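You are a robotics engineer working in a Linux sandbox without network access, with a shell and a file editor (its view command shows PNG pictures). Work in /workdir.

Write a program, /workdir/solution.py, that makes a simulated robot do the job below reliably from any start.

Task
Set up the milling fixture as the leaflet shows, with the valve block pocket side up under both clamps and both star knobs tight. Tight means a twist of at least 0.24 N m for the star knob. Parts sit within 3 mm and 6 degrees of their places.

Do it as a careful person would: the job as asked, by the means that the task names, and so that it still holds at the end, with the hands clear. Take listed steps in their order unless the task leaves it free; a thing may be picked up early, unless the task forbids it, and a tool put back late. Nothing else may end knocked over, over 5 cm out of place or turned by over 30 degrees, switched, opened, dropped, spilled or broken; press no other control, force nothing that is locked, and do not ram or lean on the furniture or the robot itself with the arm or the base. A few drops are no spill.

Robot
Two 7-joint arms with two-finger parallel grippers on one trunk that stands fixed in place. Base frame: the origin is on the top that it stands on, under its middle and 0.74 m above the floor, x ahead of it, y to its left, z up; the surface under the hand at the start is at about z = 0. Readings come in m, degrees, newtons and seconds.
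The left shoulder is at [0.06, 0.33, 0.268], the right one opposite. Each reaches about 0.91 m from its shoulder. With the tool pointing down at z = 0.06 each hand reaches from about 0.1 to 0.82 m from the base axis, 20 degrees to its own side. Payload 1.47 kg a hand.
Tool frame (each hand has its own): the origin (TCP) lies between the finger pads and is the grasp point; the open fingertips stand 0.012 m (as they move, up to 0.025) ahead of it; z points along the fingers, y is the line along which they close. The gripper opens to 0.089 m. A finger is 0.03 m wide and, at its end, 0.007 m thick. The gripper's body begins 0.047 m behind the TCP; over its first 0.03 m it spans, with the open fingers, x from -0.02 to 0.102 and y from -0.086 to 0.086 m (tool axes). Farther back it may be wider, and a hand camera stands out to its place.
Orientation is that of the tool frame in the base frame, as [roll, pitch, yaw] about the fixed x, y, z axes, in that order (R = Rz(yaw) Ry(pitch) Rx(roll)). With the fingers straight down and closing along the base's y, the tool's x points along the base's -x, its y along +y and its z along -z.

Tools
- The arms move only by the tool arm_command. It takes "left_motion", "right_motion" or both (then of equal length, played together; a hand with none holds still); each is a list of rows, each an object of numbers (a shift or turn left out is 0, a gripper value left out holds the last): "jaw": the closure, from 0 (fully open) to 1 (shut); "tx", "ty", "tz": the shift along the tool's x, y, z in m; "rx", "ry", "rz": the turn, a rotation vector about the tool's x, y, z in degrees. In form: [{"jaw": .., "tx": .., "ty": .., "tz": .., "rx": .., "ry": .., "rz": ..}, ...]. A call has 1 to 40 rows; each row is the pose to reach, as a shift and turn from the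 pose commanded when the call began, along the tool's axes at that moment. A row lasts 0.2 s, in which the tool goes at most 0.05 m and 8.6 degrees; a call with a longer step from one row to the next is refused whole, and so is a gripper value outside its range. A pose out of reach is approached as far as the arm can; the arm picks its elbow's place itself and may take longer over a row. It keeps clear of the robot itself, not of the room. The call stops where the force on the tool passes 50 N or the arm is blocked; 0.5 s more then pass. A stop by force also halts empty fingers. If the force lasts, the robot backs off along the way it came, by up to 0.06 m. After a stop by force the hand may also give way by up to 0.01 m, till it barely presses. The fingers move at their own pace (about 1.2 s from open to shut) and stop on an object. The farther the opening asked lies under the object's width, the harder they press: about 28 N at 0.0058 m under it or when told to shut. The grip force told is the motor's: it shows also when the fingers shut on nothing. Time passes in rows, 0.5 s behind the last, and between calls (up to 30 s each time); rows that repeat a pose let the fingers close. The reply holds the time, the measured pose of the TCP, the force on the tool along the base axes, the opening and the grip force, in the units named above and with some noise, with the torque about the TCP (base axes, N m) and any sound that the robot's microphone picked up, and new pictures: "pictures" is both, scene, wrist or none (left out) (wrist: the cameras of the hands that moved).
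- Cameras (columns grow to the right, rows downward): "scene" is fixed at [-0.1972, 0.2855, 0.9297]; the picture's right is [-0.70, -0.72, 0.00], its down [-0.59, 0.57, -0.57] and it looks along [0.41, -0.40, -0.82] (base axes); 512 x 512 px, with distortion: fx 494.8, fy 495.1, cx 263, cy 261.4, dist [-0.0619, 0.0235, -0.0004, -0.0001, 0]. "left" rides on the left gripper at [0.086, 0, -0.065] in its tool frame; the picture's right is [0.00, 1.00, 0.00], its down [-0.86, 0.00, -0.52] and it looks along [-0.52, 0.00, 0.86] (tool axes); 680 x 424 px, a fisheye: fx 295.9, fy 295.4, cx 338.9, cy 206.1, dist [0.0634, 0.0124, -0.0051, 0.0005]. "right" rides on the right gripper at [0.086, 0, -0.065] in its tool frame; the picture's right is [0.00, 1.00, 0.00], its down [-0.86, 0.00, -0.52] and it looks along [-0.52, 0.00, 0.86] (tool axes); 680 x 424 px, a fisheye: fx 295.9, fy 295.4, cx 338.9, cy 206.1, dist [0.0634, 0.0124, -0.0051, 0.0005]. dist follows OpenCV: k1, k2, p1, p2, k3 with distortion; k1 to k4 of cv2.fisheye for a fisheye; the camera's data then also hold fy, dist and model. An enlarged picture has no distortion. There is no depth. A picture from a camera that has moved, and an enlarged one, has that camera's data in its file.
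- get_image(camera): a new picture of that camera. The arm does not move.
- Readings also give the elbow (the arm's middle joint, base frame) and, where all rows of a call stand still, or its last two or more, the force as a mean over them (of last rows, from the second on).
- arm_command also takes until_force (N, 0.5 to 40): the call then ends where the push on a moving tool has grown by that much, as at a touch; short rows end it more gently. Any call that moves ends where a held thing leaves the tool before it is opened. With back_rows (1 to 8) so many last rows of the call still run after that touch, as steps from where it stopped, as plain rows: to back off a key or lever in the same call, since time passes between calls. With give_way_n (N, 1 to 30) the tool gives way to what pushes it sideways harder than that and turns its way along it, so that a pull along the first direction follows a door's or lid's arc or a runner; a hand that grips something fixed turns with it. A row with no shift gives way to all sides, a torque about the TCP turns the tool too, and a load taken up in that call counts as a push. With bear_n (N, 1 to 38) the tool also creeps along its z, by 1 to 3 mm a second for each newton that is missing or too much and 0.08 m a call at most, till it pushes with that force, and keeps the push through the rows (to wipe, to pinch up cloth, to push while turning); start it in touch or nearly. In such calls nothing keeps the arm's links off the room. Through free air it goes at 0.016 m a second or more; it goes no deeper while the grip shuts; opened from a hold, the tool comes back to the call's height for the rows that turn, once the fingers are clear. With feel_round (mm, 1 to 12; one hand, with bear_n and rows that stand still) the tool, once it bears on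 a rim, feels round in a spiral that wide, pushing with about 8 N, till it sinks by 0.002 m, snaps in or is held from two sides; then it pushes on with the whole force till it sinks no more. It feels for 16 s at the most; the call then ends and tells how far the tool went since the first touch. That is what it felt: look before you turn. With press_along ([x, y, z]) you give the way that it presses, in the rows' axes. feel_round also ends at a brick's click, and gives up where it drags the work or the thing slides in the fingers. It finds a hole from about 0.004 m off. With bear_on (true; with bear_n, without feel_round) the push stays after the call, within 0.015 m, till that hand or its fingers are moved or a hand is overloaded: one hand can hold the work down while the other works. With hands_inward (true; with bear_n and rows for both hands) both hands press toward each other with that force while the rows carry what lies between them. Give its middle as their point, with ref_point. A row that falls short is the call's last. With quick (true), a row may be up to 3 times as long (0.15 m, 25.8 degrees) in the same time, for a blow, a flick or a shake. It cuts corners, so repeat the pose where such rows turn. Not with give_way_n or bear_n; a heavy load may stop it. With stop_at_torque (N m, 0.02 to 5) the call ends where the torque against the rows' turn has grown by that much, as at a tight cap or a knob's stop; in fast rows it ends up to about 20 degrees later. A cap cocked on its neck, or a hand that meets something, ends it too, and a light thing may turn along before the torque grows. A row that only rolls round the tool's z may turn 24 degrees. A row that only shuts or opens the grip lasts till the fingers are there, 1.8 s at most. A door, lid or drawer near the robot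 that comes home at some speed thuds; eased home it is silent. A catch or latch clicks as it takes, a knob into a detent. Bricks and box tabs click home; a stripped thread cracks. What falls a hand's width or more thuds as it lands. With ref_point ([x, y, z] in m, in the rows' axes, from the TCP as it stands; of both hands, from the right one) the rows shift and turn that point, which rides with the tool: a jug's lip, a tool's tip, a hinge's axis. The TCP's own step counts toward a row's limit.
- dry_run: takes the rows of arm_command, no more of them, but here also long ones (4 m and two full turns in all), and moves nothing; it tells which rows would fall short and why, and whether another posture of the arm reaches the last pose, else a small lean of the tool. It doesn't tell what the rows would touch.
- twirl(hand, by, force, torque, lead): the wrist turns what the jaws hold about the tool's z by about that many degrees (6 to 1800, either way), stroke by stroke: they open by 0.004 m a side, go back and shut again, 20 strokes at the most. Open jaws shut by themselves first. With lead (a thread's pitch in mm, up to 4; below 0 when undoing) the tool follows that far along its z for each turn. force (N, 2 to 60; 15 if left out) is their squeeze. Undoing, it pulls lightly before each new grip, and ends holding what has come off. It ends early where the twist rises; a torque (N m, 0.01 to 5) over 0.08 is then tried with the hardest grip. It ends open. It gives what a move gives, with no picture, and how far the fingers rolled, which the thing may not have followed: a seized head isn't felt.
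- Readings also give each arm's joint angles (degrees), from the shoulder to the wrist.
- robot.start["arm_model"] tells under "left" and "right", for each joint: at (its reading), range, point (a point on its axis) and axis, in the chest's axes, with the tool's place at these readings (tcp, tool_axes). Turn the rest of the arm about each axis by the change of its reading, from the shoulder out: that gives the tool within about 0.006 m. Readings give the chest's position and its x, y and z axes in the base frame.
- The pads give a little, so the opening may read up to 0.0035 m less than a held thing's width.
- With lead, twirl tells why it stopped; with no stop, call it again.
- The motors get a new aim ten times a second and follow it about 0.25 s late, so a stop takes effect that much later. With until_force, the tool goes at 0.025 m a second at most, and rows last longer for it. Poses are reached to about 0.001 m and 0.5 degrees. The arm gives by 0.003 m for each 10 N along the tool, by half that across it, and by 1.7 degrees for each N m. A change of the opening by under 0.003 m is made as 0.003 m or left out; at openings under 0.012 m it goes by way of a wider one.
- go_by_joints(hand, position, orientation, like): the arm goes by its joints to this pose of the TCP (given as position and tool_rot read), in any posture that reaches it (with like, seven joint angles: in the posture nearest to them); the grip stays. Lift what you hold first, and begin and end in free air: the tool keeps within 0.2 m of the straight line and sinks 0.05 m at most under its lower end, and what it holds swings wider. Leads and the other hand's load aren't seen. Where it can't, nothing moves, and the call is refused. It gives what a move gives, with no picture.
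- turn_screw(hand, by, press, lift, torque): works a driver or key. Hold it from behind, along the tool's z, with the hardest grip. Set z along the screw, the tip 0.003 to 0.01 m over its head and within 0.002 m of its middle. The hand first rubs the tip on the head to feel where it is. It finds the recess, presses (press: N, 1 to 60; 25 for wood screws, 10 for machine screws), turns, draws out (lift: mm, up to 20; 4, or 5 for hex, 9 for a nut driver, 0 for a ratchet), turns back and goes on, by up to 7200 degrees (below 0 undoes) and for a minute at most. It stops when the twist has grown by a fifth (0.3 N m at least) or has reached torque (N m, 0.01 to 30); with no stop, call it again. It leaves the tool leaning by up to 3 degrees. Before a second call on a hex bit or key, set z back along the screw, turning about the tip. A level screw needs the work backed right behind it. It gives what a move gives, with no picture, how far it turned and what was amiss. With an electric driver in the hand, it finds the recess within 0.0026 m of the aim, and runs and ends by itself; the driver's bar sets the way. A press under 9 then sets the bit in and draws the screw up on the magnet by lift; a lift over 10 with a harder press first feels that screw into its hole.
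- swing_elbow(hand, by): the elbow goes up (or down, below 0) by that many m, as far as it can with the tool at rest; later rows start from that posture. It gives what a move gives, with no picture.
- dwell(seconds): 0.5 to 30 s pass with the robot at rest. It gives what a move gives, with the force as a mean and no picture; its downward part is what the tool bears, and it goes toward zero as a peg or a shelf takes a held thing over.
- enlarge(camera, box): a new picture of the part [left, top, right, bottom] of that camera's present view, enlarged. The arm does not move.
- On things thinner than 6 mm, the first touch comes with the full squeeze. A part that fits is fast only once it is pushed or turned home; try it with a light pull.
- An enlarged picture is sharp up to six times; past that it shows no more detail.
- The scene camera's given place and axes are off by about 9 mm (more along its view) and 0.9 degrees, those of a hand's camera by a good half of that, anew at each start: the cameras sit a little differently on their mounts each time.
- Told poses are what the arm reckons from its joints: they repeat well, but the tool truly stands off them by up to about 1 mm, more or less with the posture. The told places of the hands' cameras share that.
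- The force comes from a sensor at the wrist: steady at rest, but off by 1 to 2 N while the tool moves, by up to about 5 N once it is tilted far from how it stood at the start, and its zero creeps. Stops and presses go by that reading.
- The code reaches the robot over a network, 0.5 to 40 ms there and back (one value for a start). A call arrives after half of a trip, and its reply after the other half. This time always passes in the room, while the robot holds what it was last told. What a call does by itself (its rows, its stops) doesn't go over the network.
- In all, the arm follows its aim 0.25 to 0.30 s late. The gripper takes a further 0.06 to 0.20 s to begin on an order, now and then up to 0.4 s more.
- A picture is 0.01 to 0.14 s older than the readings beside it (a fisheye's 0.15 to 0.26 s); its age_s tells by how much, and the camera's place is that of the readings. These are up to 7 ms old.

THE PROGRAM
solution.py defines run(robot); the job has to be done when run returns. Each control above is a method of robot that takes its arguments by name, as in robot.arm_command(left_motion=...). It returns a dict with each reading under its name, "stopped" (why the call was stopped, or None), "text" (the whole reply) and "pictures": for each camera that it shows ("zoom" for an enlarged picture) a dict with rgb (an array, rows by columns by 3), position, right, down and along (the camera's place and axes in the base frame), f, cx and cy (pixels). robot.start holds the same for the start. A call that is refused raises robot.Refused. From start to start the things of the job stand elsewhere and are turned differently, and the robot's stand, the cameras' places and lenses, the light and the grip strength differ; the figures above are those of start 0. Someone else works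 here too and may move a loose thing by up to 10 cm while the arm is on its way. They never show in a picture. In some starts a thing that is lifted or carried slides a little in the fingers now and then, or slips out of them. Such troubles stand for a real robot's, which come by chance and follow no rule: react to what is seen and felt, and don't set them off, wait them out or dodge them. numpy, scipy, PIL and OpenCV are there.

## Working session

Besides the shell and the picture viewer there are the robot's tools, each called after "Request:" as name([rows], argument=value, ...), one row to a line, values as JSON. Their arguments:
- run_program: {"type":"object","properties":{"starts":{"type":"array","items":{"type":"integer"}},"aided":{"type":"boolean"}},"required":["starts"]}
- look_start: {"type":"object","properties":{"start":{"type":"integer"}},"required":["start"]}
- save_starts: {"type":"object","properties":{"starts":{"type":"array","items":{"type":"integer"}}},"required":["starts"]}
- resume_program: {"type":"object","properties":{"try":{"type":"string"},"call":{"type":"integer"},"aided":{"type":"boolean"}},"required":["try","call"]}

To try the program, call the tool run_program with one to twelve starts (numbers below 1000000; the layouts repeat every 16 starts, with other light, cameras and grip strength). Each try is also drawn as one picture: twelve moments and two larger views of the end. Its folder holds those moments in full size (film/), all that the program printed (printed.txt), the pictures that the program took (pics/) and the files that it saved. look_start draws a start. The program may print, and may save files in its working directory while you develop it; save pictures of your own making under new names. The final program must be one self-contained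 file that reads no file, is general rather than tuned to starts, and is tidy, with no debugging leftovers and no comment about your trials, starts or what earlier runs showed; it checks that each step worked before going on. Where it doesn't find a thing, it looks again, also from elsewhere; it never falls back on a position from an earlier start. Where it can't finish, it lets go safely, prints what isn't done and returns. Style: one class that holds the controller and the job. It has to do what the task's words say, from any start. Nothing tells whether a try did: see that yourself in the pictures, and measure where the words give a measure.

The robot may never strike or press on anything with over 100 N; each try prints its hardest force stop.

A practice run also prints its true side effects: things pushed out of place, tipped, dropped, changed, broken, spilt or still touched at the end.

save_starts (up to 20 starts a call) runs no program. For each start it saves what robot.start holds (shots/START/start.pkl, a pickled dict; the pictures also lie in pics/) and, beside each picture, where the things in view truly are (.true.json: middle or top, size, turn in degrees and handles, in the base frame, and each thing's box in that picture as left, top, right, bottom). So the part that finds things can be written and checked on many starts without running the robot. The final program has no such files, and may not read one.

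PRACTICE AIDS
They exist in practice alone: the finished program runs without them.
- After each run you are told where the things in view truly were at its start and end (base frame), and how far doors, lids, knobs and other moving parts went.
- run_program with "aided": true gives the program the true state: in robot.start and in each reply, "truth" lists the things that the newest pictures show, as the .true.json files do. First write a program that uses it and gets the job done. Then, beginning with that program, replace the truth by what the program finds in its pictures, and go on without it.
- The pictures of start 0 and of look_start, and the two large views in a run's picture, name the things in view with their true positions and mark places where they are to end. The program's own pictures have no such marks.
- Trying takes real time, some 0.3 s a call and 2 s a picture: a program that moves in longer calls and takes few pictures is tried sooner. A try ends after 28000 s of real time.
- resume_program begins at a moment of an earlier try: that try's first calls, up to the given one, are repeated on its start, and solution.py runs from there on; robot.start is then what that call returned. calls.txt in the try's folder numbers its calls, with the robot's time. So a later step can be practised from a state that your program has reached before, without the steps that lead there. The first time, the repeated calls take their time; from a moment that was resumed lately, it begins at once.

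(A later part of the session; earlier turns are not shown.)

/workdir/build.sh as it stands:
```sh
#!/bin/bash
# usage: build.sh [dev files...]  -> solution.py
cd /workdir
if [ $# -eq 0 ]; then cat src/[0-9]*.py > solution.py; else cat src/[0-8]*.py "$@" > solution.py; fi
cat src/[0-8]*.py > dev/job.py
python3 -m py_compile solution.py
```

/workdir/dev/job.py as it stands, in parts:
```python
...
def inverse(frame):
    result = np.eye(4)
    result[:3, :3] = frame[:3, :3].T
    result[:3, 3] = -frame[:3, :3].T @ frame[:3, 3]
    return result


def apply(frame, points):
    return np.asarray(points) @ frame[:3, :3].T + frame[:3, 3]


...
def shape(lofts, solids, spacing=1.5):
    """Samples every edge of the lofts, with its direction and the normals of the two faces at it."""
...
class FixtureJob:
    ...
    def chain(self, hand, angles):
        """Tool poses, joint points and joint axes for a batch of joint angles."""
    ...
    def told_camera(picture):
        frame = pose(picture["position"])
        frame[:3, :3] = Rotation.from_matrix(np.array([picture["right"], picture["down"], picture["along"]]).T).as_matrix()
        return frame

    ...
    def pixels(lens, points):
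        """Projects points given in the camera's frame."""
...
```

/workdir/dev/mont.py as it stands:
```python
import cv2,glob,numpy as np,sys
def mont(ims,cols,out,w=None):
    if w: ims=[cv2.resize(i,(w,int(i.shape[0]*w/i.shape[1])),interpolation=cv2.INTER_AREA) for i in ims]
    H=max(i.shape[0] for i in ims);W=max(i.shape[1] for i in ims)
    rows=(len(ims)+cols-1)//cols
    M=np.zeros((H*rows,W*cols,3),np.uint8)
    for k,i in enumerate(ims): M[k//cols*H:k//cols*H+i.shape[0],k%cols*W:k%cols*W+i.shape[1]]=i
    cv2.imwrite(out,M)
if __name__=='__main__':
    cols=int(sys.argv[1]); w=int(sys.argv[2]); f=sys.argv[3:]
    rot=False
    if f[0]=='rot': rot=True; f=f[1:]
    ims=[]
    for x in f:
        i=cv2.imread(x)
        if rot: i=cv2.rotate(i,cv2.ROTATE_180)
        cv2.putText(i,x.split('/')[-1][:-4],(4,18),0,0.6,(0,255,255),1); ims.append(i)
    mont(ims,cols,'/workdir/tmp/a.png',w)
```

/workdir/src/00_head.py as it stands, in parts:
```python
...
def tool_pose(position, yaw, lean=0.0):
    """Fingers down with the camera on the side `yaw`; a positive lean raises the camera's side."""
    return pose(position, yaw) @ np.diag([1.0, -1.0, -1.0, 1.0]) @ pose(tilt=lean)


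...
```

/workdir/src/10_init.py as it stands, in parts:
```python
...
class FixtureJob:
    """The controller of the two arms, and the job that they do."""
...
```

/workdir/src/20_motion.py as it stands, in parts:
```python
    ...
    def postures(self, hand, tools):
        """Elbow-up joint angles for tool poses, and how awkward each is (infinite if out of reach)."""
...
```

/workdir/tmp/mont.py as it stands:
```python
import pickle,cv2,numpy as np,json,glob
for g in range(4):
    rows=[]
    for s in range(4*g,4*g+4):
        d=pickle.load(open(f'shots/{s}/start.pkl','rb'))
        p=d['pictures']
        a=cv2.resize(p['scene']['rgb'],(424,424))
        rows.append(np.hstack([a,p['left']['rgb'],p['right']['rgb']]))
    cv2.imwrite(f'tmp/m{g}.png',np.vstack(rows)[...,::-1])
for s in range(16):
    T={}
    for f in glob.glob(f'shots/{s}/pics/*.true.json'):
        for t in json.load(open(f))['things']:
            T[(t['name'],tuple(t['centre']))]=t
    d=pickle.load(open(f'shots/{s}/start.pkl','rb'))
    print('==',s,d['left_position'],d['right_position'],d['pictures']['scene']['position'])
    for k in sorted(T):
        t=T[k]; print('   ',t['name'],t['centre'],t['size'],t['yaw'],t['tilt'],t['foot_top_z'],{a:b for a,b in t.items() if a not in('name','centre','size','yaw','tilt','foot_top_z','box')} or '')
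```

```bash
cd /workdir; cut -c1-190 runs/008_start3/moves.txt | sed 's/  */ /g'; python3 - <<'E'
import sys,pickle; sys.path.insert(0,'dev')
from job import *
from mont import mont
V,st=pickle.load(open('runs/008_start7/survey.pkl','rb'))
mont([v.lens['rgb'][...,::-1] for v in V if v.target is not None][:8],4,'tmp/b.png',450)
E
```

```text
right True t=11.1 [ 0.447 -0.65 0.348] [-150. 20.] q [-12. 14. -22. 82. -13. 94. 116.] ik [-31. 13. 0. 82. -17. 95. 119.] [0.2] None
right True t=13.8 [ 0.185 -0.641 0.348] [-75. 20.] q [-12. -58. -32. 138. -40. 79. 43.] ik [-66. -45. 0. 141. -3. 64. 10.] [0.] None
right True t=15.7 [ 0.2 -0.423 0.348] [-120. 20.] q [-22. -59. 8. 141. -13. 102. 100.] ik [ -4. -58. 0. 141. -19. 106. 112.] [0.2] None
right True t=18.4 [ 0.44 -0.423 0.348] [-120. 20.] q [-24. -12. 19. 109. -14. 90. 115.] ik [ -3. -11. 0. 109. -18. 91. 118.] [0.2] None
right True t=20.9 [ 0.43 -0.201 0.348] [-90. 20.] q [ -9. -12. 35. 108. -12. 90. 115.] ik [ 30. -10. 0. 108. -17. 92. 121.] [0.2] None
right True t=23.6 [ 0.18 -0.203 0.348] [-60. 20.] q [ 18. -62. 26. 138. 3. 102. 91.] ik [ 70. -51. 0. 137. -16. 107. 127.] [0.2] None
right True t=25.3 [0.176 0.014 0.348] [-45. 20.] q [ 8. -31. 57. 112. 7. 92. 104.] ik [ 82. -13. 0. 111. -16. 94. 128.] [0.3] None
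right True t=28.0 [0.416 0.014 0.348] [-45. 20.] q [-11. 11. 71. 93. -30. 89. 108.] ik [ 53. 4. 0. 94. -20. 85. 101.] [0.2] None
right True t=31.0 [0.416 0.206 0.348] [45. 20.] q [ 8. 39. 76. 77. -49. 76. 37.] ik [58. 18. 0. 81. -5. 62. 14.] [0.] None
right False t=35.7 [0.185 0.201 0.348] [75. 20.] q [-26. 5. 104. 105. -8. 56. 8.] ik [ 77. -3. 0. 107. -1. 56. 2.] [0.] None
right False t=38.9 [0.18 0.203 0.348] [60. 20.] q [-26. 5. 104. 105. -8. 56. 8.] ik [ 80. -2. 0. 106. -8. 57. 23.] [0.1] None
right False t=42.1 [0.176 0.206 0.348] [45. 20.] q [-26. 5. 104. 105. -8. 56. 8.] ik [ 82. 1. 0. 102. -14. 62. 42.] [0.1] None
right False t=45.5 [0.212 0.358 0.338] [105. 31.] q [-26. 5. 104. 105. -8. 56. 8.] ik [ 73. 26. 0. 75. 20. 54. -40.] [0.1] None
right False t=48.7 [0.233 0.366 0.338] [120. 31.] q [-26. 5. 104. 105. -8. 56. 8.] ik [ 69. 35. 0. 59. 26. 67. -57.] [0.1] None
left True t=58.3 [0.203 0.427 0.347] [135. 20.] q [-39. -57. 16. 139. -6. 102. 103.] ik [ -9. -53. 0. 138. -17. 106. 123.] [0.2] None
left True t=60.0 [0.44 0.424 0.347] [120. 20.] q [-42. -12. 34. 109. -11. 90. 112.] ik [ -3. -11. 0. 109. -18. 91. 118.] [0.2] None
left True t=62.7 [0.417 0.647 0.347] [45. 20.] q [-37. -16. -4. 120. -3. 55. 5.] ik [-41. -16. 0. 120. -2. 55. 5.] [0.] None
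left True t=65.1 [0.181 0.644 0.347] [60. 20.] q [-52. -46. -14. 141. -10. 65. 0.] ik [-71. -44. 0. 141. 4. 64. -12.] [0.] None
```

View /workdir/tmp/b.png

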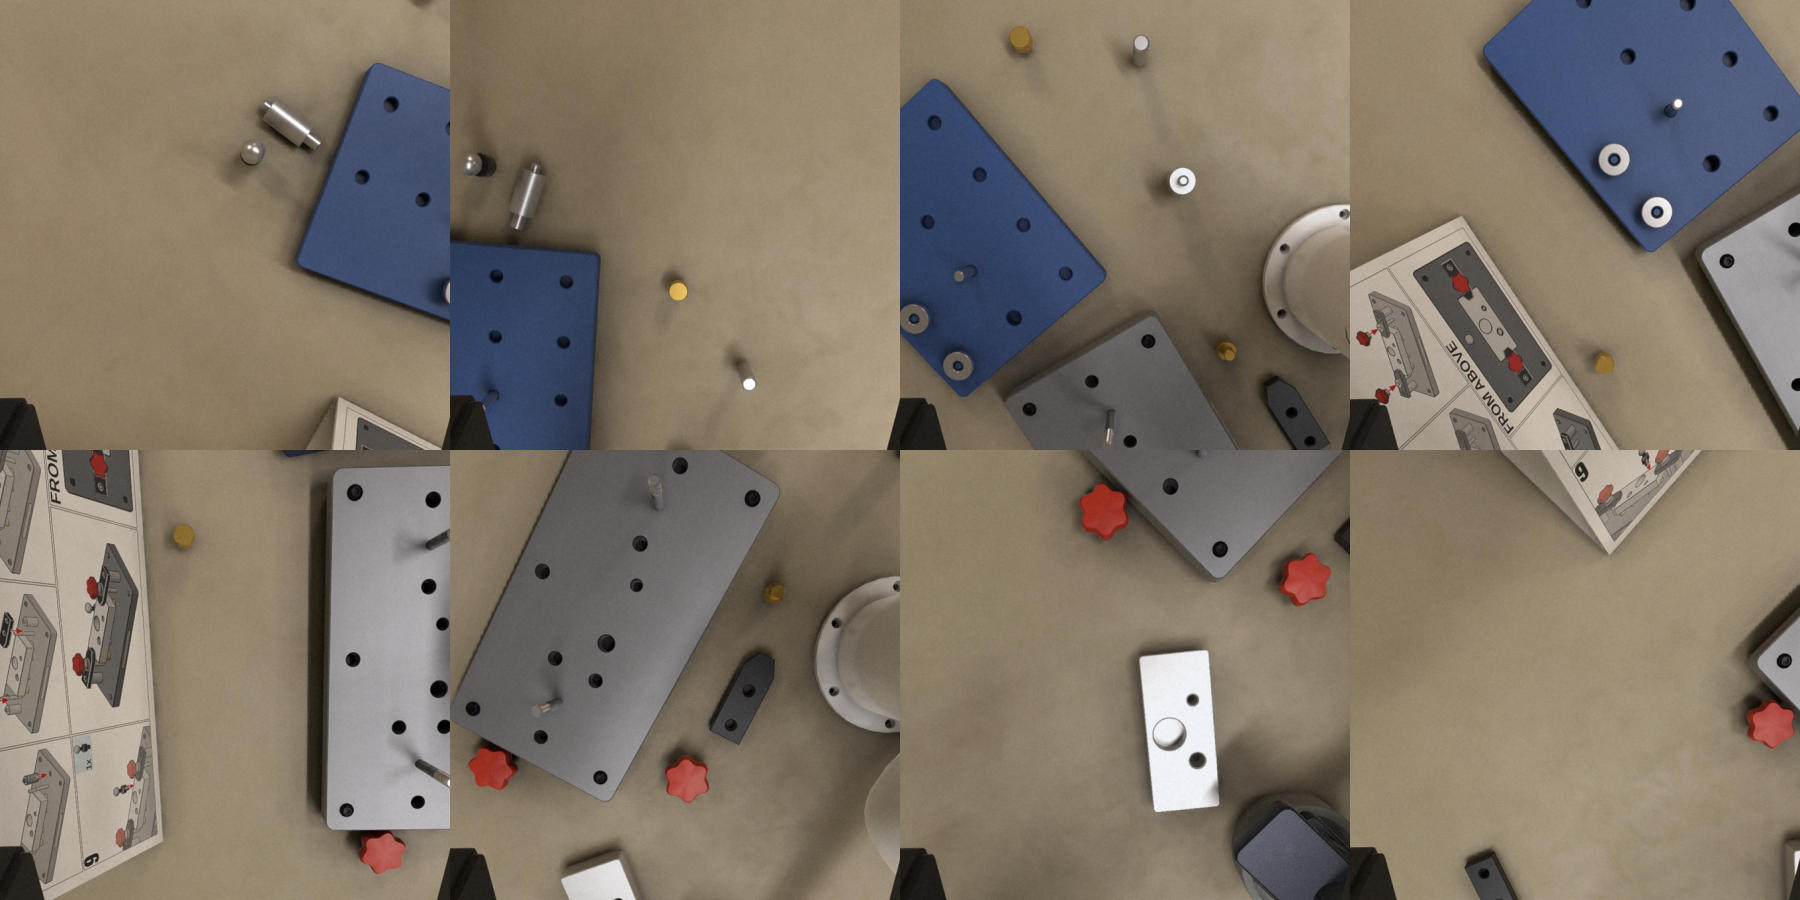

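```bash
cd /workdir; cat > dev/e6.py <<'E'

import pickle
def run(robot):
    J=FixtureJob(robot); h='right'
    goal=tool_pose((0.15,-0.75,0.25),-150,20); q=J.postures(h,[goal])[0][0]; q0=J.state[h+'_joint angles']
    r=robot.go_by_joints(hand=h,position=goal[:3,3].tolist(),orientation=Rotation.from_matrix(goal[:3,:3]).as_euler('xyz',degrees=True).tolist(),like=q.tolist())
    print(q0,q.round(1),r[h+'_joint angles'],r['clock'],r['stopped'],r[h+'_position'],r['text'][-300:])
    pickle.dump((q0,r[h+'_joint angles'],robot.start),open('g.pkl','wb'))
E
./build.sh dev/e6.py
```

```text
(no output)
```

Request:
run_program(starts=[14])

```text
start 14: the program ran to its end; ended at 5 s after 1 calls; force stops 0; side effects: none; picture: runs/009_start14/film.png
truly, at the start (base frame, m): rest button middle [0.297, -0.01, 0.008], turned -179.0 degrees; rest button middle [0.157, -0.17, 0.013], turned -164.0 degrees; rest button middle [0.194, -0.068, 0.013], turned 115.0 degrees; thick locating pin middle [0.392, -0.01, 0.023], turned 15.0 degrees; thin locating pin middle [0.295, -0.114, 0.029], turned -90.0 degrees; tooling ball middle [0.4, 0.03, 0.027], turned -141.0 degrees; valve block middle [0.206, 0.402, 0.012], turned 166.0 degrees; heel post middle [0.221, -0.271, 0.01], turned 175.0 degrees; strap clamp middle [0.552, 0.503, 0.006], turned 145.0 degrees; thick washer middle [0.353, -0.062, 0.032], turned -90.0 degrees; heel post middle [0.401, -0.086, 0.028], turned 2.0 degrees; strap clamp middle [0.376, 0.233, 0.006], turned -84.0 degrees; thick washer middle [0.353, -0.114, 0.032], turned -90.0 degrees; star knob middle [0.063, 0.161, 0.014], turned 87.0 degrees; star knob middle [0.359, 0.372, 0.014], turned 96.0 degrees; leaflet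 middle [0.539, 0.211, 0.133], turned -86.0 degrees
truly, at the end (base frame, m): rest button middle [0.297, -0.01, 0.008], turned -179.0 degrees; rest button middle [0.157, -0.17, 0.013], turned -164.0 degrees; rest button middle [0.194, -0.068, 0.013], turned 115.0 degrees; thick locating pin middle [0.392, -0.01, 0.023], turned 15.0 degrees; thin locating pin middle [0.295, -0.114, 0.029], turned -90.0 degrees; tooling ball middle [0.4, 0.03, 0.027], turned -141.0 degrees; valve block middle [0.206, 0.402, 0.012], turned 166.0 degrees; heel post middle [0.221, -0.271, 0.01], turned 175.0 degrees; strap clamp middle [0.552, 0.503, 0.006], turned 145.0 degrees; thick washer middle [0.353, -0.062, 0.032], turned -90.0 degrees; heel post middle [0.401, -0.086, 0.028], turned 2.0 degrees; strap clamp middle [0.376, 0.233, 0.006], turned -84.0 degrees; thick washer middle [0.353, -0.114, 0.032], turned -90.0 degrees; star knob middle [0.063, 0.161, 0.014], turned 87.0 degrees; star knob middle [0.359, 0.372, 0.014], turned 96.0 degrees; leaflet middle [0.539, 0.211, 0.133], turned -86.0 degrees
[39.3, -12.4, -0.7, 118.1, -0.3, 74.3, -141.5] [-68.5 -11.1   0.  127.5 -22.4  62.4  91.8] [-67.7, -11.0, -0.9, 127.4, -22.3, 62.6, 91.7] 5.3 None [0.1499, -0.7498, 0.2499] 02, -0.01, -0.01]
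right_finger_gap: 0.0888
right_grip_force: 0.1
right_joint angles: [-67.7, -11.0, -0.9, 127.4, -22.3, 62.6, 91.7]
right_elbow: [0.0581, -0.3258, 0.5659]
chest position: [0.0002, 0.0, 0.2679]
chest axes: [[1.0, 0.0, 0.0], [0.0, 1.0, 0.0], [0.0, 0.0, 1.0]]
head pan, tilt: [9.5, 62.7]
```

```bash
cd /workdir; python3 - <<'E'
import sys,pickle,glob; sys.path.insert(0,'dev')
from job import *
from mont import mont
q0,q1,st=pickle.load(open('runs/009_start14/g.pkl','rb'))
J=FixtureJob(Record(start=st)); s=np.linspace(0,1,30)[:,None]
F,P,A=J.chain('right',np.array(q0)*(1-s)+np.array(q1)*s)
print(F[::3,:3,3].round(3).tolist())
p=st['pictures']['scene']; C=J.told_camera(p); u=J.pixels(p,apply(inverse(C),F[:,:3,3]))
ims=[]
for f in sorted(glob.glob('runs/009_start14/film/*'))[1:9]:
    i=cv2.imread(f); k=i.shape[0]/512
    for a in u: cv2.circle(i,(int(a[0]*k),int(a[1]*k)),2,(0,0,255),-1)
    ims.append(i)
print(i.shape); mont(ims,4,'tmp/b.png',360)
E
```

```text
[[0.385, -0.072, 0.301], [0.433, -0.146, 0.294], [0.465, -0.229, 0.288], [0.478, -0.317, 0.282], [0.473, -0.405, 0.277], [0.45, -0.49, 0.271], [0.409, -0.569, 0.266], [0.353, -0.637, 0.262], [0.284, -0.692, 0.257], [0.206, -0.732, 0.252]]
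(400, 640, 3)
```

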